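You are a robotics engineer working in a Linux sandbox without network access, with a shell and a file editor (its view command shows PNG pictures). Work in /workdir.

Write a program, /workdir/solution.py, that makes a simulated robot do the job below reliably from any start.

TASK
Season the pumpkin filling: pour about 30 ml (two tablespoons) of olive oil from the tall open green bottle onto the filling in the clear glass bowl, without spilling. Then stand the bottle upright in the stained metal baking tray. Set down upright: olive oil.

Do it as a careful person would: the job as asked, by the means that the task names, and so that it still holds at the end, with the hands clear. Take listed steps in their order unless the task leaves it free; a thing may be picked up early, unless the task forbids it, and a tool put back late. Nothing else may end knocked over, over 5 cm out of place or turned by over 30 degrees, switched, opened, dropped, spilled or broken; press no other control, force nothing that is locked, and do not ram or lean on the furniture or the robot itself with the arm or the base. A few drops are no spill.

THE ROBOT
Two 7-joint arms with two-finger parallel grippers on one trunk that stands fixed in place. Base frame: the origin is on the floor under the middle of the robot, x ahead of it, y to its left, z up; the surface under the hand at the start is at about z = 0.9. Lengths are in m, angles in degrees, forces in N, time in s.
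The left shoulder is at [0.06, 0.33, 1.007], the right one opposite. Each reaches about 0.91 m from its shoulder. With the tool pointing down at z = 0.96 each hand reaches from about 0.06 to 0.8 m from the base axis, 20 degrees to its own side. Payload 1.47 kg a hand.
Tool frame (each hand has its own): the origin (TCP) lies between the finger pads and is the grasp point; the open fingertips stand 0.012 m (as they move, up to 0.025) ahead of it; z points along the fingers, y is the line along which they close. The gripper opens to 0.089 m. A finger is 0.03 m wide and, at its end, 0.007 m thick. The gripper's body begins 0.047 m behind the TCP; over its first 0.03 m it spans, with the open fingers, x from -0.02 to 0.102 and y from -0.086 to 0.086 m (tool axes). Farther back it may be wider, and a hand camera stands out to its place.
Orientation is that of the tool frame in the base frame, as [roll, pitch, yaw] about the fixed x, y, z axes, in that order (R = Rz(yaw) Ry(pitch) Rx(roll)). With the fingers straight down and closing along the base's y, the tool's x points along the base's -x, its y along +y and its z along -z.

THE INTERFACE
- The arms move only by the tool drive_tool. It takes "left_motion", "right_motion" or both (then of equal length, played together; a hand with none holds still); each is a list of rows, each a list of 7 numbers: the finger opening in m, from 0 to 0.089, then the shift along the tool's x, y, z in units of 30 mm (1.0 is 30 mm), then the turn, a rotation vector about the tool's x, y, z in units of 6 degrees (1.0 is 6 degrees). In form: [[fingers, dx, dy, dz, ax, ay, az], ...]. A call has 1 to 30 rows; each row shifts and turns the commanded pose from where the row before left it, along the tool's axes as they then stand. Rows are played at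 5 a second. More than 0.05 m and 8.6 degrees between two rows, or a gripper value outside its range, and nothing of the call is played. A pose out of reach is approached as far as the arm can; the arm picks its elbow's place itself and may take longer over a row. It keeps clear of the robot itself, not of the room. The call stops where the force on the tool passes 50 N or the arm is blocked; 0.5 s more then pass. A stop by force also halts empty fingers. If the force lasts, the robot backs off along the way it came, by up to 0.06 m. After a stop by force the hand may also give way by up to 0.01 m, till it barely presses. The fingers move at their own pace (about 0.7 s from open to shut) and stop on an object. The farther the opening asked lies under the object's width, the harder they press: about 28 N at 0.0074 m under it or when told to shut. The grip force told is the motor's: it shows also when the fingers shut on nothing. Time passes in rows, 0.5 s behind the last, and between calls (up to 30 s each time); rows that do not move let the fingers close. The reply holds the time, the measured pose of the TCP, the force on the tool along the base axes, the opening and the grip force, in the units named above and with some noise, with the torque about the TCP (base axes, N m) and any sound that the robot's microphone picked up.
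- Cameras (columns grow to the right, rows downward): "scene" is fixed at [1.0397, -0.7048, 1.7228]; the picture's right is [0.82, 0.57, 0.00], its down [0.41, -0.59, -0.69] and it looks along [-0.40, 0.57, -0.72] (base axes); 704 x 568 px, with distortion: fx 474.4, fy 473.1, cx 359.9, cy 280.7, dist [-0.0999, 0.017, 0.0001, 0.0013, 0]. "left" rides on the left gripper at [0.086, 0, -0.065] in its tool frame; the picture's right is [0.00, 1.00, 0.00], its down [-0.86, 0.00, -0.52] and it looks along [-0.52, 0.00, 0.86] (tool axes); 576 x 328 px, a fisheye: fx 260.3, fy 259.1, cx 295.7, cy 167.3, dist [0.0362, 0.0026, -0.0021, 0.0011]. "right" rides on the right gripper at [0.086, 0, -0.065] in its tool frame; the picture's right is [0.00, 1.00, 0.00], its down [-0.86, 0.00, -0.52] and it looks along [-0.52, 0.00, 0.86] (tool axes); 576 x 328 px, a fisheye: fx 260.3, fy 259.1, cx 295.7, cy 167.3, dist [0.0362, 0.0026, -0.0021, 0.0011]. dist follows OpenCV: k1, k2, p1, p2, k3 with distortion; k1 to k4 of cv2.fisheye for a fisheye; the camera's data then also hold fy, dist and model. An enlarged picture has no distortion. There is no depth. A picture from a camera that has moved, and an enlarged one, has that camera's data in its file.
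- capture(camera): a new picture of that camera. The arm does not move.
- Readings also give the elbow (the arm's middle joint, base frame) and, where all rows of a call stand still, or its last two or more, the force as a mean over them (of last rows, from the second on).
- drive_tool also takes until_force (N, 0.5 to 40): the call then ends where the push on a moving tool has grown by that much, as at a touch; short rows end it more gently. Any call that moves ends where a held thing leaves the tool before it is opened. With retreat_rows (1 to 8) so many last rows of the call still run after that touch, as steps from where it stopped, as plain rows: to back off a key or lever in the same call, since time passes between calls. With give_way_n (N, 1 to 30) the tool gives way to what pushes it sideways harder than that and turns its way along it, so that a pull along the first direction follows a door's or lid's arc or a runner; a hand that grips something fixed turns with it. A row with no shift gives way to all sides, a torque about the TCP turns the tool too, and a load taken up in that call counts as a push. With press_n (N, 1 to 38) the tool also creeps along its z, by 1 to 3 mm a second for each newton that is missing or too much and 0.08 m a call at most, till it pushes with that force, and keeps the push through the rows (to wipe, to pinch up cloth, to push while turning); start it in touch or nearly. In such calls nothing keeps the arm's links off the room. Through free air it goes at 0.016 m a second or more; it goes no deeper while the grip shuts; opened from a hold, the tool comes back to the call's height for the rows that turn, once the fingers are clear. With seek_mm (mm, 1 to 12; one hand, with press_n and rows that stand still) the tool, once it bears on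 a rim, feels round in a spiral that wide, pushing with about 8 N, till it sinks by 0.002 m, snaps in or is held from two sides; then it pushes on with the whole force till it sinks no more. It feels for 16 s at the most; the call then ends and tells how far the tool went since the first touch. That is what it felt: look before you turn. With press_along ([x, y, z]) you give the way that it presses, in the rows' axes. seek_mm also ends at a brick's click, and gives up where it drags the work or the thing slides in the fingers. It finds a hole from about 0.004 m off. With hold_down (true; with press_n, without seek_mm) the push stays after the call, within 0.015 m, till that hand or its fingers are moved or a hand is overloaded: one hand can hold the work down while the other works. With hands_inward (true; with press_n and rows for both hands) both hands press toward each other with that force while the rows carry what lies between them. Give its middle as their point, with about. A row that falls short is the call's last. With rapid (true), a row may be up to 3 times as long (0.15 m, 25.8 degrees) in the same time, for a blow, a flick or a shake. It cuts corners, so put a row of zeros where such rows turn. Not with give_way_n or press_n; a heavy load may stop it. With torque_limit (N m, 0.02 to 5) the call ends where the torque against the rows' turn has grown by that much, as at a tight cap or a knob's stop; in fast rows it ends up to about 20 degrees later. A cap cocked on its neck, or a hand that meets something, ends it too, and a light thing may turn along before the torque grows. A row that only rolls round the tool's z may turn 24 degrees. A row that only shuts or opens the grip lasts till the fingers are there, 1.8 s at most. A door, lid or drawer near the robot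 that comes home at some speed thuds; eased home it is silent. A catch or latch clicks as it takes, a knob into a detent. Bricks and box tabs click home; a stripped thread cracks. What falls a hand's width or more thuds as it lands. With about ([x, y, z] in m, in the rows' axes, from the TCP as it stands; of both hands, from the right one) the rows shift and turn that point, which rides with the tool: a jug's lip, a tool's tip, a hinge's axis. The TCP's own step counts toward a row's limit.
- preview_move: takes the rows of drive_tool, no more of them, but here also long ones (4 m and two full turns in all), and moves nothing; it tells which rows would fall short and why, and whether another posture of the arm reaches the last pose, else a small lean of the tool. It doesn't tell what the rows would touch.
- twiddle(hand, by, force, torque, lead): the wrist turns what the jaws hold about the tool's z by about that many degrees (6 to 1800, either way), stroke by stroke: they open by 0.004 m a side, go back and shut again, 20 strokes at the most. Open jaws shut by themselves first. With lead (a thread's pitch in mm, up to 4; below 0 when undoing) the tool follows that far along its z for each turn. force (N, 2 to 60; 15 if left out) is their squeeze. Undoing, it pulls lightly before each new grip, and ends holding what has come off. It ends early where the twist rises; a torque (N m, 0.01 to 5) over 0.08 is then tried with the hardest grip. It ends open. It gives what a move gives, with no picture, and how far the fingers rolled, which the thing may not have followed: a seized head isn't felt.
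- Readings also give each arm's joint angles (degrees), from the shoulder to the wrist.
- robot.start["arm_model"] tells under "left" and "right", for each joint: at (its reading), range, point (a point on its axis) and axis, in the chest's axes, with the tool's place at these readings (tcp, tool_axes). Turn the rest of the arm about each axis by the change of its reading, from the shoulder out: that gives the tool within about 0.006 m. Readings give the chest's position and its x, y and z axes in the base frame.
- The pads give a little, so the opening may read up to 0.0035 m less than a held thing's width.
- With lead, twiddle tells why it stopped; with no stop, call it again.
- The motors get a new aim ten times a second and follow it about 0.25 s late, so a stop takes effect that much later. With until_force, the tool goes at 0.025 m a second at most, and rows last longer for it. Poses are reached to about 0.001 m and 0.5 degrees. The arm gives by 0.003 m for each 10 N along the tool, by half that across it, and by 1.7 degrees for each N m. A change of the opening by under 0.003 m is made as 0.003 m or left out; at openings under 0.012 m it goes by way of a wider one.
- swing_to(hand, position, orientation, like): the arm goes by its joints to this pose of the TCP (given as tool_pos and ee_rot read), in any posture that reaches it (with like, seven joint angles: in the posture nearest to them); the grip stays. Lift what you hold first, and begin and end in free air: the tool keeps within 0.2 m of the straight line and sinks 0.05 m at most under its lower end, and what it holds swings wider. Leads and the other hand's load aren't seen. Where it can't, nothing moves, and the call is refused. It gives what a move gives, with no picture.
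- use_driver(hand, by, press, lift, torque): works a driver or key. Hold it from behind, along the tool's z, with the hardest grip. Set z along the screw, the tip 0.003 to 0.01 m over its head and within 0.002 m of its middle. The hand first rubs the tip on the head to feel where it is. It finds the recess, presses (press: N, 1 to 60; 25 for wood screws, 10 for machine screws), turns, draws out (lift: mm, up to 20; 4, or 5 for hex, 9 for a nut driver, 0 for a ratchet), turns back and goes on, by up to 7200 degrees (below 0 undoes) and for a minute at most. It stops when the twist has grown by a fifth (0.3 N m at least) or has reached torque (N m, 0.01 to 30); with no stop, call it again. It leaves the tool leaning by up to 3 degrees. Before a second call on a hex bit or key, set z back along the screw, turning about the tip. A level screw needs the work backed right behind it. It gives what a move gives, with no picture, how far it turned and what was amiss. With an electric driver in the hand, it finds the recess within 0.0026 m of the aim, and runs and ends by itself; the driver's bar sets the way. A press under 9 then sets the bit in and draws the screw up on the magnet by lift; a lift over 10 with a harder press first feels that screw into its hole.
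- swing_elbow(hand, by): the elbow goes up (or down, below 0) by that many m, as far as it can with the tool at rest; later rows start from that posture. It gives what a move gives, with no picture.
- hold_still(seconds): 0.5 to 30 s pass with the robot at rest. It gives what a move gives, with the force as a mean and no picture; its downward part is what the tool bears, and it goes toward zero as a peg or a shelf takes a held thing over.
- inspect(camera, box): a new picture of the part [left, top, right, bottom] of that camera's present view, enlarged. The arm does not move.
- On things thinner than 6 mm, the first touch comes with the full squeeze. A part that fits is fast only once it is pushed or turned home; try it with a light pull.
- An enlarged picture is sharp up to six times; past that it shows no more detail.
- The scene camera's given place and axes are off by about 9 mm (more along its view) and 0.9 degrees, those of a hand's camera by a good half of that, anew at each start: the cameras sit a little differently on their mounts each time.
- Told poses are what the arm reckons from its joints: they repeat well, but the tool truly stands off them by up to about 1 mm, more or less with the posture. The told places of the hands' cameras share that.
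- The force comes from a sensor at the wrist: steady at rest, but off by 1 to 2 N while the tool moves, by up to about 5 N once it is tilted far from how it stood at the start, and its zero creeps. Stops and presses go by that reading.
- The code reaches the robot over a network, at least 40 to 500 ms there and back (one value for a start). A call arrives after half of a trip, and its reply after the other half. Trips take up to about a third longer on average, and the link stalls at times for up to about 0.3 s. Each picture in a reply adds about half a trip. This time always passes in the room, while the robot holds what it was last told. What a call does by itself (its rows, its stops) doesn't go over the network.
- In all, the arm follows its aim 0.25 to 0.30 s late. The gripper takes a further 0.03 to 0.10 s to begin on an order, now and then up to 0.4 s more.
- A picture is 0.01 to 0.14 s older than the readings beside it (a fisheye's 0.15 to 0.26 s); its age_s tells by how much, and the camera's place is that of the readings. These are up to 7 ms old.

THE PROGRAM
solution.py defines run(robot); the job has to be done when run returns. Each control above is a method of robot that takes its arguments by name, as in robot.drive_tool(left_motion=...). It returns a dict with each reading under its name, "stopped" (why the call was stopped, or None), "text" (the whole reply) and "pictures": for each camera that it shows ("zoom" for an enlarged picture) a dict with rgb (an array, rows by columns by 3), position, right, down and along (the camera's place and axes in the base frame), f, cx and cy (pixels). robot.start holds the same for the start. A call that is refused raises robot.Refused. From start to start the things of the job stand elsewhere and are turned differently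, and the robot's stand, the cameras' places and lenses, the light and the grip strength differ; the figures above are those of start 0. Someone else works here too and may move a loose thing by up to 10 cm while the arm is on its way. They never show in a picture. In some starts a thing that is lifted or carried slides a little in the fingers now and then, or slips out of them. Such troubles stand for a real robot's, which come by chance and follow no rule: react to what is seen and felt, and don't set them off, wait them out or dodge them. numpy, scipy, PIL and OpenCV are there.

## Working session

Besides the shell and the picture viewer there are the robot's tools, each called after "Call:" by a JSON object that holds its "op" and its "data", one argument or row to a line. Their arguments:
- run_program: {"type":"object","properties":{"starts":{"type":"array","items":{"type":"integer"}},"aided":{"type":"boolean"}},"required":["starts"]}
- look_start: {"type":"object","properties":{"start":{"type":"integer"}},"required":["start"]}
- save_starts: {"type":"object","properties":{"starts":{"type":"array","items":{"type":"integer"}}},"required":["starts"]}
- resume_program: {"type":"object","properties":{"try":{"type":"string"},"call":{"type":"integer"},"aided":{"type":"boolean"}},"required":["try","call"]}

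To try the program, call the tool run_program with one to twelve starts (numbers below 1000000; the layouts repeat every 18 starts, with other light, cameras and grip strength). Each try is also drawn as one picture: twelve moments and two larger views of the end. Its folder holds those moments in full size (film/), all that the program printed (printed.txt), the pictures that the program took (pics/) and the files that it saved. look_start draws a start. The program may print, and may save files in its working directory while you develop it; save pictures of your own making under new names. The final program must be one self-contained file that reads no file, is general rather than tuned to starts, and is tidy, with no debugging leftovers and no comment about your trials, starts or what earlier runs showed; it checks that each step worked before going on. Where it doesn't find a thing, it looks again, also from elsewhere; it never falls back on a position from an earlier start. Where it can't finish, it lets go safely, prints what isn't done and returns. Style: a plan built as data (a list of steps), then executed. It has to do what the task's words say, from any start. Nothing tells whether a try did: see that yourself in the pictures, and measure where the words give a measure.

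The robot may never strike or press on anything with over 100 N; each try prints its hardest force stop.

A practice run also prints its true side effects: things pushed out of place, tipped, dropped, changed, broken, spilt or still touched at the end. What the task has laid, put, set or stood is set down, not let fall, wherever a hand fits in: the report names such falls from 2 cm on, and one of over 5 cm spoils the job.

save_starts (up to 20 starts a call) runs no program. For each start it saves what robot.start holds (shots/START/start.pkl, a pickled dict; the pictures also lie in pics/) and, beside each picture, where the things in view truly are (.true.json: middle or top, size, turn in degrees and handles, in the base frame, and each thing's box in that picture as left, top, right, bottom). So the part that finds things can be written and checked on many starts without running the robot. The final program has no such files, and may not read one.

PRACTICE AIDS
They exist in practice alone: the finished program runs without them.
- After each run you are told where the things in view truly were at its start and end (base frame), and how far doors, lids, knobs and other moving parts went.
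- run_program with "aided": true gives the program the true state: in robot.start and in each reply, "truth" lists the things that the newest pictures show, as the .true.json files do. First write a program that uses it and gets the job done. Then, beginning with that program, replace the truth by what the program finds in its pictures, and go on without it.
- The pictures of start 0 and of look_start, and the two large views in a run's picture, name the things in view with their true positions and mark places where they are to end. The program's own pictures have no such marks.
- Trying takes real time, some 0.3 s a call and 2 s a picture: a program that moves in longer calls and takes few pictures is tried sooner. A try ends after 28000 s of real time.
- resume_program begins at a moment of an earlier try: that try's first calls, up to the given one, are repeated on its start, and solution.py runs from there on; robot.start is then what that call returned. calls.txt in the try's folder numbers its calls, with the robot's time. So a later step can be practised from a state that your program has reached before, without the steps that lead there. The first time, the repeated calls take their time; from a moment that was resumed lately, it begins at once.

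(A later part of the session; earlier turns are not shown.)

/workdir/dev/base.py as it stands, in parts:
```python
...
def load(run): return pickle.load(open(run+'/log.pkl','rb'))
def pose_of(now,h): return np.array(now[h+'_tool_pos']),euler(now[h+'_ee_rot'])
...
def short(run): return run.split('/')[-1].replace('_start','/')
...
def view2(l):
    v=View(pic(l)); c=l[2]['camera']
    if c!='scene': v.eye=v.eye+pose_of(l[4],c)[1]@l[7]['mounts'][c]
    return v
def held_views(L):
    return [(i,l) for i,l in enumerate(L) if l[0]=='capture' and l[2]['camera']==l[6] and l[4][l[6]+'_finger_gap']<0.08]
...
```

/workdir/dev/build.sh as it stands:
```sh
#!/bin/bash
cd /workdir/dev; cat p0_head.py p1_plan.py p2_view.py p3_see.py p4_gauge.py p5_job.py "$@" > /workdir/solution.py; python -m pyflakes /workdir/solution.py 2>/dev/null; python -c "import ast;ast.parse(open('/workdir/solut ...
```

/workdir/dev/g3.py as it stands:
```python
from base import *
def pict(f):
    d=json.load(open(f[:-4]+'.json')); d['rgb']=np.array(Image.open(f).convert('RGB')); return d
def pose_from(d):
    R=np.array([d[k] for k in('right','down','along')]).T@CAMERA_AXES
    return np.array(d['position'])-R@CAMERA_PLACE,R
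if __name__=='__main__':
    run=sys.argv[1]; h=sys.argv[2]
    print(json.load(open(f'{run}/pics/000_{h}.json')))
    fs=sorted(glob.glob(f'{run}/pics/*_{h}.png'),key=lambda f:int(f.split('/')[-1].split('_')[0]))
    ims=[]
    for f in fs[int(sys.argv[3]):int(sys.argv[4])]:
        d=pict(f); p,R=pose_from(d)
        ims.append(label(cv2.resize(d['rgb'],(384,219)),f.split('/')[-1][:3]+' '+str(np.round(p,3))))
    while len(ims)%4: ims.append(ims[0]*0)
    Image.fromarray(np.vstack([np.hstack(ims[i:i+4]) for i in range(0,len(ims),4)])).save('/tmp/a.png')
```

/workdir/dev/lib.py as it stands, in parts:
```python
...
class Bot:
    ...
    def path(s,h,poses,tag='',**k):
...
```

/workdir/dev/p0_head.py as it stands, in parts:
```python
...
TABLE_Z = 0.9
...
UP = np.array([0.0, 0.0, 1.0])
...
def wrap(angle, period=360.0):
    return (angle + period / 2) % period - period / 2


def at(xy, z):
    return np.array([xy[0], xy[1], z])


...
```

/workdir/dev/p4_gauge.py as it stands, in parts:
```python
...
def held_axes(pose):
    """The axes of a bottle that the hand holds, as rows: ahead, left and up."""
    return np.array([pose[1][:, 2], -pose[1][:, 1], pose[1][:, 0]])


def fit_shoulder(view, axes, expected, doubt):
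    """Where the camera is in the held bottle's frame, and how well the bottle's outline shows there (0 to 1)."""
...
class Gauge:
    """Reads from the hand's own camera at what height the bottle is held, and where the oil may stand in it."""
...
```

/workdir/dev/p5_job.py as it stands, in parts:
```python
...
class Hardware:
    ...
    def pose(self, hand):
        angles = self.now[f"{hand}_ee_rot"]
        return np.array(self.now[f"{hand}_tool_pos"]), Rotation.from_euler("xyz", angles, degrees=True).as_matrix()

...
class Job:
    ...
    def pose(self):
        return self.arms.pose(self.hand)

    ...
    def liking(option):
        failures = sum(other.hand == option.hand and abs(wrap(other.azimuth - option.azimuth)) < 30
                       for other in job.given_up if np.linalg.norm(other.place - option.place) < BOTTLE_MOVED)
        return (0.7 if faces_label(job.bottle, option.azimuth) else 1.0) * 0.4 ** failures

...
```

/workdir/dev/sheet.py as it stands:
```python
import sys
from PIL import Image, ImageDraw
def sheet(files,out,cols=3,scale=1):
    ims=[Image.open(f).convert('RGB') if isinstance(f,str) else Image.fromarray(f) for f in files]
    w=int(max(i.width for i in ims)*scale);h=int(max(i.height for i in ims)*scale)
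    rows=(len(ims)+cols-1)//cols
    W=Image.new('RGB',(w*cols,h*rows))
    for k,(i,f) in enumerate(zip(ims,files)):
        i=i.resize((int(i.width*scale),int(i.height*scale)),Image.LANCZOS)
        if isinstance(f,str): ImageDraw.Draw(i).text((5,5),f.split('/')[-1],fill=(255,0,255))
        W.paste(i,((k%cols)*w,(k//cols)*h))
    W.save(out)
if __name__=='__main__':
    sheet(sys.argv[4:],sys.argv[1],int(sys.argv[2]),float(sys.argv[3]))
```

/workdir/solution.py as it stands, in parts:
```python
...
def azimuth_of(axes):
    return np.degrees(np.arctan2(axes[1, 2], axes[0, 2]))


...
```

```bash
cd /workdir/dev; cat > mode_left.py <<'E'
MOST_SETBACKS=4
_pg=plan_grasp
def plan_grasp(models,joints,xy,yaw,bowl,tray,liking):
    return _pg(models,joints,xy,yaw,bowl,tray,lambda o: liking(o)*(1.0 if o.hand=='left' and abs(wrap(o.azimuth-198))<30 else 0.01))
E
./build.sh aid2.py mode_left.py; cat p1_plan.py
```

```text
1420 /workdir/solution.py

# ---------------------------------------------------------------- the arms' model

HAND_BALLS = np.array([
    [0, 0, -0.25, 0.05], [0, 0, -0.19, 0.045], [0, 0, -0.14, 0.045], [0, 0, -0.09, 0.045],
    [-0.045, 0, -0.085, 0.027], [0.05, 0, -0.10, 0.015], [0.086, 0, -0.068, 0.02],
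    [0, 0.06, -0.055, 0.026], [0, -0.06, -0.055, 0.026], [0, 0.045, -0.005, 0.017], [0, -0.045, -0.005, 0.017]])
FINGER_BALLS = 5
MAST_XY, MAST_RADIUS = np.array([-0.08, 0.0]), 0.06


class ArmModel:
    """Kinematics of one arm, and balls that cover its links."""

    def __init__(self, start, hand):
        model = start["arm_model"][hand]
        chest, origin = np.array(start["chest axes"], float).T, np.array(start["chest position"], float)
        self.rest, self.range = np.radians(model["at"]), np.radians(model["range"])
        self.points = np.array(model["point"]) @ chest.T + origin
        self.axes = np.array([unit(chest @ axis) for axis in model["axis"]])
        self.cross = np.array([np.cross(np.eye(3), axis) for axis in self.axes])
        self.tcp = chest @ model["tcp"] + origin
        self.tool = Rotation.from_matrix(chest @ np.array(model["tool_axes"]).T).as_matrix()
        self.shoulder = self.points[0]

    def forward(self, joints):
        """TCP, tool axes, and a point on and the direction of each joint's axis."""
        change = (joints - self.rest)[:, None, None]
        turns = np.eye(3) + np.sin(change) * self.cross + (1 - np.cos(change)) * (self.cross @ self.cross)
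        rot, shift, points, axes = np.eye(3), np.zeros(3), np.empty((7, 3)), np.empty((7, 3))
        for i in range(7):
            points[i], axes[i] = rot @ self.points[i] + shift, rot @ self.axes[i]
            rot = rot @ turns[i]
            shift = points[i] - rot @ self.points[i]
        return rot @ self.tcp + shift, rot @ self.tool, points, axes

    def solve(self, pose, joints, rounds=8):
        """The joints that reach a pose by the least change, as the arm's own control does; or None."""
        for _ in range(rounds):
            tcp, tool, points, axes = self.forward(joints)
            error = np.concatenate([pose[0] - tcp, 0.3 * cv2.Rodrigues(pose[1] @ tool.T)[0][:, 0]])
            if error @ error < 1e-6:
                return joints
            jacobian = np.vstack([np.cross(axes, tcp - points).T, 0.3 * axes.T])
            step = jacobian.T @ np.linalg.solve(jacobian @ jacobian.T + 1e-4 * np.eye(6), error)
            joints = np.clip(joints + step * min(1.0, 0.4 / np.abs(step).max()), *self.range.T)
        return None

    def postures(self, pose, joints):
        """Distinct ways to reach a pose, with the elbow and the wrist in various places."""
        found = []
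        aim = pose[0] - 0.25 * pose[1][:, 2] - self.shoulder
        pan = np.arctan2(aim[1], aim[0]) * np.sign(self.axes[0, 2])
        for swivel, side in itertools.product((0.0, 0.6, -0.6, 1.1, -1.1), (1, -1)):
            seed = np.array([pan - swivel, 0.3 * abs(swivel), swivel, 2.0, 1.7 * side, 1.2, -2.3 * side])
            for guess in ([joints] if not found and swivel == 0 and side == 1 else []) + [seed]:
                q = self.solve(pose, guess, rounds=25)
                if q is not None and all(np.abs(q - other).max() > 0.25 for other in found):
                    found.append(q)
        return found

    def balls(self, joints):
        """Centres and radii: three for the upper arm, three for the elbow, then forearm and hand."""
        tcp, tool, points, axes = self.forward(joints)
        shoulder, top, elbow, wrist = points[1:5]
        fore = axes[4] * np.sign(axes[4] @ (wrist - elbow))
        bend = wrist - 0.3425 * fore
        links = [(shoulder + 0.04 * axes[1], 0.085), (0.6 * shoulder + 0.4 * top + 0.03 * axes[1], 0.08),
                 (0.25 * shoulder + 0.75 * top, 0.06),
                 (elbow, 0.06), (elbow - 0.07 * axes[3], 0.055), (bend - 0.04 * axes[3] + 0.03 * fore, 0.06),
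                 (bend + 0.12 * fore, 0.05), (bend + 0.19 * fore + 0.01 * axes[5], 0.05),
                 (wrist - 0.08 * fore + 0.055 * axes[5], 0.045), (wrist + 0.055 * axes[5], 0.045), (wrist, 0.05)]
        centres = np.vstack([[centre for centre, _ in links], tcp + HAND_BALLS[:, :3] @ tool.T])
        return centres, np.concatenate([[radius for _, radius in links], HAND_BALLS[:, 3]])


def post_gap(centres, radii, xy, radius, top):
    """Distance of balls from an upright cylinder."""
    aside = np.linalg.norm(centres[:, :2] - xy, axis=1) - radius
    above = centres[:, 2] - top
    return np.hypot(np.maximum(aside, 0), np.maximum(above, 0)) + np.minimum(np.maximum(aside, above), 0) - radii


@dataclass(frozen=True)
class Room:
    """What an arm has to keep clear of."""
    other: tuple
    bowl: np.ndarray = None
    bottle: np.ndarray = None
    leeway: float = 0.0
    grasping: bool = False
    held_at: float = None

    def gap(self, model, joints):
        centres, radii = model.balls(joints)
        own_base = post_gap(centres[8:], radii[8:], model.shoulder[:2], 0.07, model.shoulder[2])
        own_upper = np.linalg.norm(centres[8:, None] - centres[:3], axis=2) - radii[8:, None] - radii[:3]
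        other = np.linalg.norm(centres[:, None] - self.other[0], axis=2) - radii[:, None] - self.other[1]
        floor = np.where(np.abs(centres[:, 1]) + radii > 0.68, TABLE_Z + 0.2, CLUTTER_TOP)
        gaps = [own_base.min(), own_upper.min(), other.min() - 0.02, (centres[:, 2] - radii - floor)[3:].min(),
                post_gap(centres, radii, MAST_XY, MAST_RADIUS, 2.0).min()]
        if self.bottle is not None:
            count = len(radii) - (FINGER_BALLS + 3 if self.grasping else 0)
            for radius, height in ((0.04, 0.22), (0.017 + self.leeway, BOTTLE_HEIGHT)):
                gaps.append(post_gap(centres, radii, self.bottle, radius, TABLE_Z + height)[:count].min())
        if self.bowl is not None:
            gaps.append(post_gap(centres, radii, self.bowl, BOWL_RADIUS, BOWL_TOP).min())
        if self.bowl is not None and self.held_at is not None:
            tcp, tool = model.forward(joints)[:2]
            along = np.array([0.03, 0.07, 0.11, 0.15, 0.19, 0.27]) - self.held_at
            held = tcp + along[:, None] * tool[:, 0]
            gaps.append(post_gap(held, np.array([0.036] * 5 + [0.018]), self.bowl, BOWL_RADIUS, BOWL_TOP).min())
        return min(gaps)


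def slack(model, room, joints):
    """How comfortable a posture is: 1 is ample room, 0 is touching something or at a joint's end."""
    to_limit = np.minimum(joints - model.range[:, 0], model.range[:, 1] - joints).min()
    stretch = joints[3] - np.radians(28)
    return min(1.0, room.gap(model, joints) / 0.025, (to_limit - 0.03) / 0.2, stretch / 0.3)


def rehearse(model, room, joints, poses, need=0.0):
    """Follow poses on the model. Gives the least slack and the last joints; gives up at or below need."""
    least = 1.0
    for pose in poses:
        reached = model.solve(pose, joints)
        if reached is None or np.abs(reached - joints).max() > 0.6:
            return -1.0, joints
        joints = reached
        least = min(least, slack(model, room, joints))
        if least <= need:
            break
    return least, joints


# ---------------------------------------------------------------- the motions of the job

def watch_pose(eye, target):
    """The hand's pose that puts its camera at eye, upright and looking at target."""
    along = unit(np.subtract(target, eye))
    right = unit(np.cross(along, UP))
    axes = np.column_stack([right, np.cross(along, right), along]) @ CAMERA_AXES
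    return np.array(eye) - axes @ CAMERA_PLACE, axes


def grasp_poses(bottle, azimuth, standoff):
    """Above the bottle and looking down at it, just behind it, and round it."""
    axes = level_hand(azimuth)
    grasp = at(bottle, TABLE_Z + GRIP_HEIGHT)
    return [(grasp - (standoff + 0.02) * axes[:, 2] + 0.22 * UP, axes @ turn([0, -np.radians(HOVER_PITCH), 0])),
            (grasp - standoff * axes[:, 2], axes), (grasp, axes)]


def pour_pose(bowl, azimuth, way, tilt, held_at):
    """The hand's pose that tilts the bottle (way: +1 or -1 about the fingers) with its lip over the bowl."""
    axes = level_hand(azimuth, way * tilt)
    toward = way * level_hand(azimuth)[:, 1]
    back = np.interp(tilt, [0, 45, 70], [0.205, 0.205, 0.172])
    height = np.interp(tilt, [0, 15, 45, 70, 85], [CARRY_GAP, 0.05, 0.045, 0.03, 0.035])
    pivot = at(bowl, TABLE_Z + GRIP_HEIGHT + height) - back * toward
    return pivot + (held_at - GRIP_HEIGHT) * axes[:, 0], axes


def carry_routes(start, goal, bowl, model):
    """Level ways between two poses: straight, or bowed away from the bowl or from the shoulder."""
    middle = (start[0] + goal[0]) / 2
    axes = turn(turn_between(start[1], goal[1]) / 2) @ start[1]
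    away = [unit(at(middle[:2] - centre, 0)) for centre in (bowl, model.shoulder[:2])]
    return [[goal]] + [[(middle + shift, axes), goal] for shift in (0.07 * away[0], 0.1 * away[1], 0.14 * away[0])]


def best_route(model, room, joints, start, goal, need=0.0):
    best = (-1.0, joints, None)
    for route in carry_routes(start, goal, room.bowl, model):
        least, end = rehearse(model, room, joints, through(start, route, step=0.04, angle=12), max(need, best[0]))
        if least > max(need, best[0]):
            best = (least, end, route)
        if least > 0.8 or (best[2] is None and least < 0 and model.solve(goal, end, rounds=20) is None):
            break
    return best


def plan_set_down(model, room, joints, tray, need=0.0, enough=0.85):
    """The best way to carry the bottle to the tray, lower it and draw back: (slack, route) or None."""
    start, best = model.forward(joints)[:2], None
    centre, yaw = tray
    inward = heading(yaw) * np.sign(heading(yaw) @ at(model.shoulder[:2] - centre, 0))
    spots = [(0.0, centre)] + [(shift, centre + shift * inward[:2]) for shift in (0.05, 0.1)]
    swings = sorted(range(-120, 121, 20), key=abs)
    for (shift, spot), swing in itertools.product(spots, swings):
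        axes = level_hand(azimuth_of(start[1]) + swing)
        down = at(spot, TRAY_FLOOR + room.held_at)
        above = (down + CARRY_GAP * UP, axes)
        floor = (best[0] if best else need) + 3 * shift
        if floor >= 1 or np.linalg.norm(down - 0.25 * axes[:, 2] - model.shoulder) > 0.72:
            continue
        least, q, route = best_route(model, room, joints, start, above, floor)
        if route is None:
            continue
        clear = (down - STANDOFF * axes[:, 2] + 0.02 * UP, axes)
        last, _ = rehearse(model, replace(room, held_at=None), q, through(above, [(down, axes), clear], step=0.05))
        if min(least, last) > floor:
            best = (min(least, last) - 3 * shift, route)
            if best[0] >= enough:
                break
    return best


def plan_pour(model, room, joints, tray, need=0.0, enough=0.8):
    """The best place to pour from that also leads on to the tray: (slack, route, azimuth, way) or None."""
    start, best = model.forward(joints)[:2], None
    for swing, way in itertools.product(sorted(range(-160, 161, 20), key=abs), (1, -1)):
        azimuth = azimuth_of(start[1]) + swing
        station = pour_pose(room.bowl, azimuth, way, 0, room.held_at)
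        floor = best[0] if best else need
        wrist = station[0] - 0.25 * station[1][:, 2]
        if station[0][0] > room.bowl[0] + 0.05 or np.linalg.norm(wrist - model.shoulder) > 0.68:
            continue
        least, q, route = best_route(model, room, joints, start, station, floor)
        if route is None:
            continue
        tilts = [pour_pose(room.bowl, azimuth, way, tilt, room.held_at) for tilt in (15, 30, 45, 60, 75, 92)]
        least = min(least, rehearse(model, room, q, tilts, floor)[0])
        onward = plan_set_down(model, room, q, tray, floor, min(least, enough)) if least > floor else None
        if onward:
            best = (min(least, onward[0]), route, azimuth, way)
            if best[0] >= enough:
                break
    return best


def rehearse_swing(model, room, start, goal):
    """The least slack on the straight way between two sets of joint angles."""
    return min(slack(model, room, start + (goal - start) * t) for t in np.linspace(0.05, 1, 20))


def rehearse_entry(model, room, joints, near, grasp):
    """Follow the hand from behind the bottle round it and up with it."""
    lifted = (grasp[0] + CARRY_GAP * UP, grasp[1])
    return rehearse(model, replace(room, grasping=True), joints, through(near, [grasp, lifted], step=0.05))


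@dataclass(frozen=True)
class Grasp:
    """Where and from which side the bottle is taken, and the joints with which the hand hovers before it."""
    hand: str
    place: np.ndarray
    azimuth: float
    skew: float
    standoff: float
    hover: np.ndarray


def grasp_options(hand, model, room, joints, yaw, skew, standoff):
    """Each face and posture in which an arm can take the bottle: (slack, grasp, joints with the bottle lifted)."""
    for azimuth in wrap(yaw + skew + np.arange(4) * 90.0):
        hover, near, grasp = grasp_poses(room.bottle, azimuth, standoff)
        for q in model.postures(near, joints):
            rise, above = rehearse(model, room, q, [near] + line(near, hover, step=0.05))
            enter, lifted = rehearse_entry(model, room, q, near, grasp) if rise > 0 else (rise, q)
            if enter > 0:
                swing = rehearse_swing(model, replace(room, leeway=0.04), joints, above)
                yield min(rise, enter, swing), Grasp(hand, room.bottle, azimuth, skew, standoff, above), lifted


def plan_grasp(models, joints, bottle, yaw, bowl, tray, liking):
    """The grasp, by either arm, that leaves the most room for the whole job; or None."""
    rooms = {hand: Room(models[other].balls(joints[other]), bowl, bottle) for hand, other in zip(HANDS, HANDS[::-1])}
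    best, best_worth = None, 0.0
    for standoff, skews, enough in GRASP_TIERS:
        options = [option for hand in HANDS for skew in skews
                   for option in grasp_options(hand, models[hand], rooms[hand], joints[hand], yaw, skew, standoff)]
        for least, grasp, lifted in sorted(options, key=lambda option: -min(option[0], 0.8) * liking(option[1])):
            need = best_worth / liking(grasp) + 0.02
            if min(least, 0.8) > need:
                room = replace(rooms[grasp.hand], bottle=None, held_at=GRIP_HEIGHT)
                pour = plan_pour(models[grasp.hand], room, lifted, tray, need, min(least, 0.8))
                if pour:
                    best, best_worth = grasp, min(least, pour[0], 0.8) * liking(grasp)
        if best_worth > enough:
            break
    return best
```

Call:
{"op": "run_program", "data": {
  "starts": [425],
  "aided": true
}}

```text
start 425: the program ran to its end; ended at 379 s after 197 calls; force stops 0; side effects: none; picture: runs/033_start425/film.png
truly, at the start (base frame, m): olive oil bottle middle [0.215, -0.009, 1.044], turned 108.0 degrees; glass mixing bowl middle [0.703, 0.102, 0.951], turned -90.0 degrees; baking tray top [0.685, -0.289, 0.902], turned -97.0 degrees; lid middle [0.4, -0.3, 0.91], turned -90.0 degrees
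truly, at the end (base frame, m): olive oil bottle middle [0.22, -0.014, 1.044], turned 120.0 degrees; glass mixing bowl middle [0.703, 0.102, 0.951], turned -90.0 degrees; baking tray top [0.685, -0.289, 0.902], turned -97.0 degrees; lid middle [0.4, -0.3, 0.91], turned -90.0 degrees
L 154.3 m 0.59 n 5 held 133 label
L 147.0 m 0.44 n 1 held 145 label
Tipped to 87.2 degrees: 22 ml poured so far.
L 144.3 m 0.58 n 1 held 145 label
Tipped to 86.7 degrees: 30 ml poured so far.
Could not carry the bottle to the tray: the bottle has slipped from the grip.
Could not lift the bottle: the bottle has slid 31 mm down in the fingers.
Could not carry the bottle to the tray: the bottle has slipped from the grip.
Could not recover: the bottle has slipped from the grip.
Could not carry the bottle to the tray: the bottle has slipped from the grip.
Could not carry the bottle to the tray: the bottle has slipped from the grip.
Not done: carry the bottle to the tray; set the bottle down in the tray; let go of the bottle; see that the bottle stands in the tray; take the hand clear. About 30 ml are poured.
t 378.7 left
```

```bash
cd /workdir/dev; cp good_v4.py ../solution.py; cat > g4.py <<'E'
from base import *
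for s in sys.argv[1:]:
    L=load('/workdir/runs/'+s)
    print('==',s)
    for i,l in enumerate(L):
        if l[0] in('drive_tool','hold_still','swing_to') and l[6]:
            h=l[6]; n=l[4]; p,R=pose_of(n,h)
            if l[0]=='drive_tool' and n[h+'_finger_gap']<0.08: continue
            print(i,l[0][:5],l[1][:1],'t',n['time'],'p',np.round(p,3),'az',round(azimuth_of(R)),'up',np.round(R[2],1),'F',n[h+'_wrist_force'],'M',n[h+'_moment'],'gap',n[h+'_finger_gap'])
E
python g4.py 033_start425 | cut -c1-200
```

```text
== 033_start425
10 swing ['reach_over_bottle'] t 22.9 p [0.359 0.242 1.32 ] az -109 up [ 0.9 -0.1 -0.3] F [-3.2, -1.0, 0.4] M [0.18, -0.11, 0.31] gap 0.0887
11 swing ['reach_over_bottle'] t 24.6 p [0.31  0.022 1.244] az -171 up [ 0.9 -0.  -0.4] F [-4.8, -1.1, -2.0] M [0.03, 0.01, -0.1] gap 0.0887
13 drive ['line_up'] t 28.3 p [0.287 0.014 1.025] az -165 up [1. 0. 0.] F [-6.2, -0.7, -1.3] M [-0.04, 0.23, 0.08] gap 0.0887
15 drive ['line_up'] t 30.1 p [0.286 0.01  1.025] az -165 up [ 1.  0. -0.] F [-5.9, -0.4, -1.3] M [-0.05, 0.24, 0.14] gap 0.0887
16 drive ['grip_bottle'] t 32.0 p [ 0.214 -0.009  1.026] az -165 up [ 1.  0. -0.] F [-5.9, -0.7, -1.2] M [-0.05, 0.23, 0.07] gap 0.0887
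17 hold_ ['grip_bottle'] t 33.3 p [ 0.214 -0.009  1.026] az -165 up [ 1.  0. -0.] F [-6.0, -0.6, -1.2] M [-0.05, 0.23, 0.09] gap 0.0887
21 hold_ ['lift_bottle'] t 38.9 p [ 0.214 -0.01   1.07 ] az -165 up [ 1.  0. -0.] F [-6.1, -0.8, -8.3] M [-0.05, 0.24, 0.07] gap 0.0612
23 hold_ ['carry_to_bowl'] t 41.0 p [ 0.214 -0.01   1.07 ] az -165 up [ 1.  0. -0.] F [-6.0, -0.8, -8.3] M [-0.05, 0.25, 0.06] gap 0.0612
30 hold_ ['carry_to_bowl'] t 53.3 p [0.351 0.07  1.077] az -137 up [1. 0. 0.] F [-5.7, -0.9, -7.2] M [-0.01, 0.12, 0.43] gap 0.0612
36 hold_ ['carry_to_bowl'] t 64.2 p [0.488 0.148 1.078] az -109 up [ 1.  0. -0.] F [-4.1, -1.0, -5.7] M [0.19, 0.04, 0.48] gap 0.0612
42 hold_ ['carry_to_bowl'] t 69.6 p [0.506 0.158 1.078] az -105 up [ 1.  0. -0.] F [-4.1, -0.7, -5.7] M [0.21, 0.05, 0.52] gap 0.0612
50 hold_ ['pour'] t 84.3 p [0.505 0.157 1.079] az -105 up [1. 0. 0.] F [-4.2, -0.8, -5.3] M [0.24, 0.04, 0.52] gap 0.0612
52 hold_ ['pour'] t 86.5 p [0.505 0.157 1.079] az -105 up [1. 0. 0.] F [-4.0, -1.2, -5.1] M [0.26, 0.03, 0.48] gap 0.0612
60 hold_ ['pour'] t 100.8 p [0.502 0.16  1.09 ] az -105 up [ 1.  0. -0.] F [-4.3, -0.7, -5.3] M [0.23, 0.04, 0.55] gap 0.0612
65 hold_ ['carry_to_tray'] t 110.6 p [0.529 0.011 1.09 ] az -95 up [ 1.  0. -0.] F [-3.6, -0.8, -4.5] M [0.35, 0.06, 0.48] gap 0.0612
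78 hold_ ['release'] t 144.0 p [ 0.215 -0.01   1.049] az -165 up [ 1.  0. -0.] F [-6.0, -0.2, -1.8] M [-0.13, 0.27, 0.12] gap 0.0612
79 drive ['let_go'] t 146.0 p [ 0.215 -0.01   1.05 ] az -165 up [ 1.  0. -0.] F [-6.3, -0.3, -1.4] M [-0.06, 0.25, 0.16] gap 0.0887
80 drive ['let_go'] t 147.7 p [0.287 0.009 1.048] az -165 up [ 1.  0. -0.] F [-6.1, -0.2, -1.3] M [-0.05, 0.23, 0.17] gap 0.0887
82 drive ['line_up'] t 149.6 p [0.282 0.019 1.026] az -156 up [ 1. -0.  0.] F [-6.2, -0.6, -1.1] M [-0.06, 0.2, 0.23] gap 0.0887
84 drive ['line_up'] t 151.2 p [0.285 0.016 1.024] az -159 up [ 1.  0. -0.] F [-6.6, -0.4, -1.4] M [-0.06, 0.25, 0.25] gap 0.0887
85 drive ['grip_bottle'] t 152.9 p [ 0.215 -0.012  1.024] az -159 up [ 1.  0. -0.] F [-6.2, -0.4, -1.4] M [-0.06, 0.25, 0.22] gap 0.0887
86 hold_ ['grip_bottle'] t 154.2 p [ 0.216 -0.012  1.024] az -159 up [ 1.  0. -0.] F [-6.2, -0.5, -1.3] M [-0.06, 0.24, 0.21] gap 0.0887
90 hold_ ['lift_bottle'] t 160.3 p [ 0.215 -0.012  1.069] az -159 up [ 1.  0. -0.] F [-6.2, -0.3, -8.1] M [-0.07, 0.27, 0.24] gap 0.0612
95 hold_ ['release'] t 166.9 p [ 0.215 -0.012  1.056] az -159 up [ 1.  0. -0.] F [-6.5, 0.3, -1.3] M [-0.08, 0.16, 0.26] gap 0.0612
96 drive ['let_go'] t 169.1 p [ 0.215 -0.012  1.056] az -159 up [ 1.  0. -0.] F [-6.2, -0.4, -0.6] M [-0.02, 0.15, 0.24] gap 0.0887
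97 drive ['let_go'] t 171.0 p [0.285 0.015 1.054] az -159 up [ 1.  0. -0.] F [-6.7, -0.5, -0.8] M [-0.03, 0.18, 0.24] gap 0.0887
99 drive ['line_up'] t 172.8 p [0.282 0.023 1.025] az -153 up [ 1. -0.  0.] F [-6.4, -0.4, -1.1] M [-0.06, 0.21, 0.33] gap 0.0887
101 drive ['line_up'] t 174.5 p [0.285 0.019 1.024] az -156 up [1. 0. 0.] F [-6.0, -0.4, -1.3] M [-0.06, 0.24, 0.28] gap 0.0887
102 drive ['grip_bottle'] t 176.3 p [ 0.216 -0.012  1.024] az -156 up [ 1. -0.  0.] F [-6.3, -0.3, -1.2] M [-0.06, 0.23, 0.29] gap 0.0887
103 hold_ ['grip_bottle'] t 177.6 p [ 0.216 -0.012  1.024] az -156 up [1. 0. 0.] F [-6.3, -0.4, -1.1] M [-0.05, 0.2, 0.27] gap 0.0887
107 hold_ ['lift_bottle'] t 183.3 p [ 0.216 -0.011  1.07 ] az -156 up [ 1. -0.  0.] F [-6.7, 0.0, -7.7] M [-0.06, 0.21, 0.35] gap 0.0615
112 hold_ ['carry_to_tray'] t 193.6 p [ 0.354 -0.091  1.07 ] az -126 up [ 1. -0. -0.] F [-5.3, -0.5, -6.8] M [0.01, 0.1, 0.54] gap 0.0612
116 hold_ ['carry_to_tray'] t 203.7 p [ 0.49  -0.172  1.076] az -97 up [ 1. -0. -0.] F [-3.7, -0.7, -4.8] M [0.31, 0.05, 0.48] gap 0.0612
119 hold_ ['carry_to_tray'] t 213.8 p [ 0.629 -0.25   1.076] az -67 up [1. 0. 0.] F [-1.3, -0.8, -2.4] M [0.62, 0.31, 0.22] gap 0.0612
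122 hold_ ['release'] t 217.1 p [ 0.624 -0.247  1.076] az -68 up [ 1. -0. -0.] F [-1.7, -0.7, -2.3] M [0.64, 0.31, 0.27] gap 0.0612
133 hold_ ['release'] t 249.4 p [ 0.217 -0.012  1.035] az -156 up [ 1.  0. -0.] F [-5.1, -0.9, -1.4] M [-0.02, 0.25, 0.2] gap 0.0612
134 drive ['let_go'] t 251.6 p [ 0.217 -0.012  1.035] az -156 up [ 1. -0.  0.] F [-5.7, -0.6, -0.8] M [-0.03, 0.17, 0.21] gap 0.0887
135 drive ['let_go'] t 253.3 p [0.285 0.018 1.034] az -156 up [1. 0. 0.] F [-5.9, -0.8, -1.1] M [-0.05, 0.21, 0.2] gap 0.0887
137 drive ['line_up'] t 255.1 p [0.279 0.027 1.025] az -147 up [ 1. -0. -0.] F [-5.8, -0.8, -0.7] M [-0.03, 0.15, 0.3] gap 0.0887
139 drive ['line_up'] t 256.8 p [0.282 0.023 1.025] az -150 up [1. 0. 0.] F [-5.4, -1.2, -0.6] M [-0.03, 0.15, 0.2] gap 0.0887
140 drive ['grip_bottle'] t 258.5 p [ 0.217 -0.014  1.024] az -150 up [1. 0. 0.] F [-5.8, -0.9, -0.1] M [0.01, 0.08, 0.26] gap 0.0887
141 hold_ ['grip_bottle'] t 259.8 p [ 0.217 -0.014  1.025] az -150 up [1. 0. 0.] F [-5.9, -0.9, -0.3] M [0.0, 0.11, 0.26] gap 0.0887
145 hold_ ['lift_bottle'] t 265.9 p [ 0.217 -0.015  1.07 ] az -150 up [ 1. -0.  0.] F [-5.8, -0.8, -7.2] M [-0.03, 0.14, 0.28] gap 0.0612
150 hold_ ['carry_to_tray'] t 276.1 p [ 0.361 -0.081  1.07 ] az -119 up [ 1. -0.  0.] F [-5.0, -1.3, -5.5] M [0.18, 0.0, 0.5] gap 0.0612
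153 hold_ ['carry_to_tray'] t 286.1 p [ 0.506 -0.148  1.071] az -88 up [ 1.  0. -0.] F [-3.0, -1.1, -3.1] M [0.56, 0.1, 0.41] gap 0.0612
162 hold_ ['release'] t 310.6 p [ 0.217 -0.014  1.035] az -150 up [ 1. -0.  0.] F [-5.7, -1.6, -0.9] M [0.05, 0.14, 0.26] gap 0.0612
163 drive ['let_go'] t 312.6 p [ 0.217 -0.014  1.035] az -150 up [ 1. -0.  0.] F [-6.1, -0.9, -0.5] M [-0.01, 0.14, 0.28] gap 0.0887
164 drive ['let_go'] t 314.6 p [0.281 0.023 1.034] az -150 up [ 1. -0.  0.] F [-6.0, -1.4, -0.7] M [-0.02, 0.15, 0.22] gap 0.0887
166 drive ['line_up'] t 316.1 p [0.282 0.021 1.024] az -150 up [1. 0. 0.] F [-5.9, -0.7, -0.3] M [0.0, 0.12, 0.29] gap 0.0887
167 drive ['grip_bottle'] t 317.9 p [ 0.217 -0.016  1.024] az -150 up [ 1. -0. -0.] F [-5.7, -0.9, -0.9] M [-0.03, 0.17, 0.24] gap 0.0887
168 hold_ ['grip_bottle'] t 319.2 p [ 0.217 -0.016  1.025] az -150 up [ 1. -0. -0.] F [-5.8, -0.9, -0.7] M [-0.02, 0.15, 0.25] gap 0.0887
172 hold_ ['lift_bottle'] t 324.1 p [ 0.217 -0.016  1.069] az -150 up [1. 0. 0.] F [-5.8, -1.0, -7.4] M [-0.04, 0.18, 0.24] gap 0.0612
177 hold_ ['carry_to_tray'] t 334.2 p [ 0.361 -0.082  1.07 ] az -119 up [ 1. -0.  0.] F [-4.9, -1.4, -5.7] M [0.14, 0.02, 0.46] gap 0.0612
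180 hold_ ['carry_to_tray'] t 339.9 p [ 0.423 -0.11   1.07 ] az -106 up [ 1.  0. -0.] F [-4.2, -1.3, -4.9] M [0.27, 0.04, 0.49] gap 0.0612
183 hold_ ['carry_to_tray'] t 346.2 p [ 0.505 -0.148  1.073] az -88 up [1. 0. 0.] F [-3.0, -1.1, -4.0] M [0.43, 0.1, 0.41] gap 0.0612
192 hold_ ['release'] t 369.8 p [ 0.218 -0.015  1.034] az -150 up [ 1. -0. -0.] F [-5.6, -0.3, -1.1] M [-0.08, 0.2, 0.3] gap 0.0612
193 drive ['let_go'] t 371.8 p [ 0.218 -0.015  1.034] az -150 up [ 1. -0.  0.] F [-6.1, -0.8, -0.7] M [-0.03, 0.18, 0.28] gap 0.0887
194 drive ['let_go'] t 373.8 p [0.283 0.022 1.032] az -150 up [ 1. -0.  0.] F [-6.1, -0.7, -0.7] M [-0.03, 0.17, 0.29] gap 0.0887
195 drive ['rise'] t 376.1 p [0.299 0.032 1.246] az -150 up [ 0.9  0.  -0.4] F [-4.6, -0.3, -1.5] M [-0.06, -0.05, 0.2] gap 0.0887
196 swing ['withdraw'] t 378.7 p [0.272 0.373 1.285] az -64 up [ 1.  -0.  -0.1] F [-0.9, -1.1, 3.9] M [0.58, 0.32, 0.19] gap 0.0887
```

```bash
cd /workdir/dev; cat > g5.py <<'E'
from base import *
from multiprocessing import Pool
def one(run):
    L=load(run)
    if len(L[0])<8: return []
    out=[]
    for i,l in held_views(L):
        h=l[6]; v=view2(l); pose=pose_of(l[4],h); axes=held_axes(pose)
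        b=l[5].get('olive oil bottle')
        true_held=pose[0][2]-(b['centre'][2]-0.144) if b and 'centre' in b and any(t['name']=='olive oil bottle' for t in l[3].get('truth',[]) or []) else np.nan
        if l[1][:1]==['grip_bottle']:
            g=Gauge(v,pose); out.append((short(run),i,'grip',g.clearness,g.first_held_at,true_held,*(g.first_eye-axes@(v.eye-at(pose[0],TABLE_Z)))))
        elif pose[1][2,0]>0.99 and out:
            eye,c=fit_shoulder(v,axes,g.first_eye+0.015*UP,(0.0007,0.0007,0.02))
            out.append((short(run),i,l[1][0] if l[1] else '',c,g.first_held_at+eye[2]-g.first_eye[2],true_held,0,0,0))
    return out
if __name__=='__main__':
    rs=[r for r in sorted(glob.glob('/workdir/runs/0*_start*')) if os.path.exists(r+'/log.pkl') and int(r.split('/')[-1][:3])>=14]
    print(len(rs),os.cpu_count())
    with Pool(4) as p: rows=sum(p.map(one,rs),[])
    pickle.dump(rows,open('holds.pkl','wb'))
    G=[r for r in rows if r[2]=='grip']; H=[r for r in rows if r[2]!='grip']
    print('grip',len(G),np.percentile([r[3] for r in G],[0,2,5,25,50,100]).round(2))
    print('held',len(H),np.percentile([r[3] for r in H],[0,1,2,5,25,50,100]).round(2))
    for r in sorted(G,key=lambda r:r[3])[:6]: print(r[:3],np.round(r[3:],4))
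    for r in sorted(H,key=lambda r:r[3])[:10]: print(r[:3],np.round(r[3:6],4))
    e=np.array([r[4]-r[5] for r in H]); print('err',np.isfinite(e).sum(),np.nanpercentile(1000*e,[0,1,50,99,100]).round(1))
E
timeout 560 python g5.py; python g3.py /workdir/runs/028_start12001 right 2 10 >/dev/null
```

```text
59 2
grip 69 [0.47 0.68 0.69 0.77 0.8  0.89]
held 577 [0.51 0.56 0.58 0.62 0.73 0.78 0.92]
('029/12001', 20, 'grip') [0.4714 0.126  0.126  0.0108 0.0017 0.0015]
('014/122', 18, 'grip') [ 6.806e-01  1.251e-01  1.251e-01  2.000e-04 -3.000e-04 -3.000e-04]
('016/148', 19, 'grip') [ 6.806e-01  1.261e-01  1.261e-01  3.800e-03 -3.000e-04  6.000e-04]
('025/152', 17, 'grip') [ 6.862e-01  1.260e-01  1.260e-01  3.900e-03  6.000e-04 -8.000e-04]
('014/122', 107, 'grip') [ 6.894e-01  1.254e-01  1.254e-01  4.500e-03 -1.000e-03  2.000e-04]
('026/152', 17, 'grip') [ 7.017e-01  1.250e-01  1.250e-01  1.500e-03  8.000e-04 -1.000e-04]
('033/425', 68, 'release') [0.5066 0.1491 0.1494]
('024/110', 68, 'release') [0.5173 0.1615 0.1611]
('024/110', 73, 'release') [0.5236 0.1685 0.1657]
('033/425', 61, 'pour') [0.5555 0.1447 0.1441]
('033/425', 51, 'pour') [0.5557 0.1445 0.1447]
('024/110', 62, 'release') [0.562  0.149  0.1474]
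('025/57', 76, 'set_down') [0.5659 0.1396 0.1389]
('033/425', 53, 'pour') [0.5671 0.1444 0.1446]
('026/110', 118, 'release') [0.5728 0.1597 0.158 ]
('014/135', 113, 'release') [0.5737 0.1463 0.1454]
err 577 [-1.1 -0.9  0.2  1.6  2.8]
```

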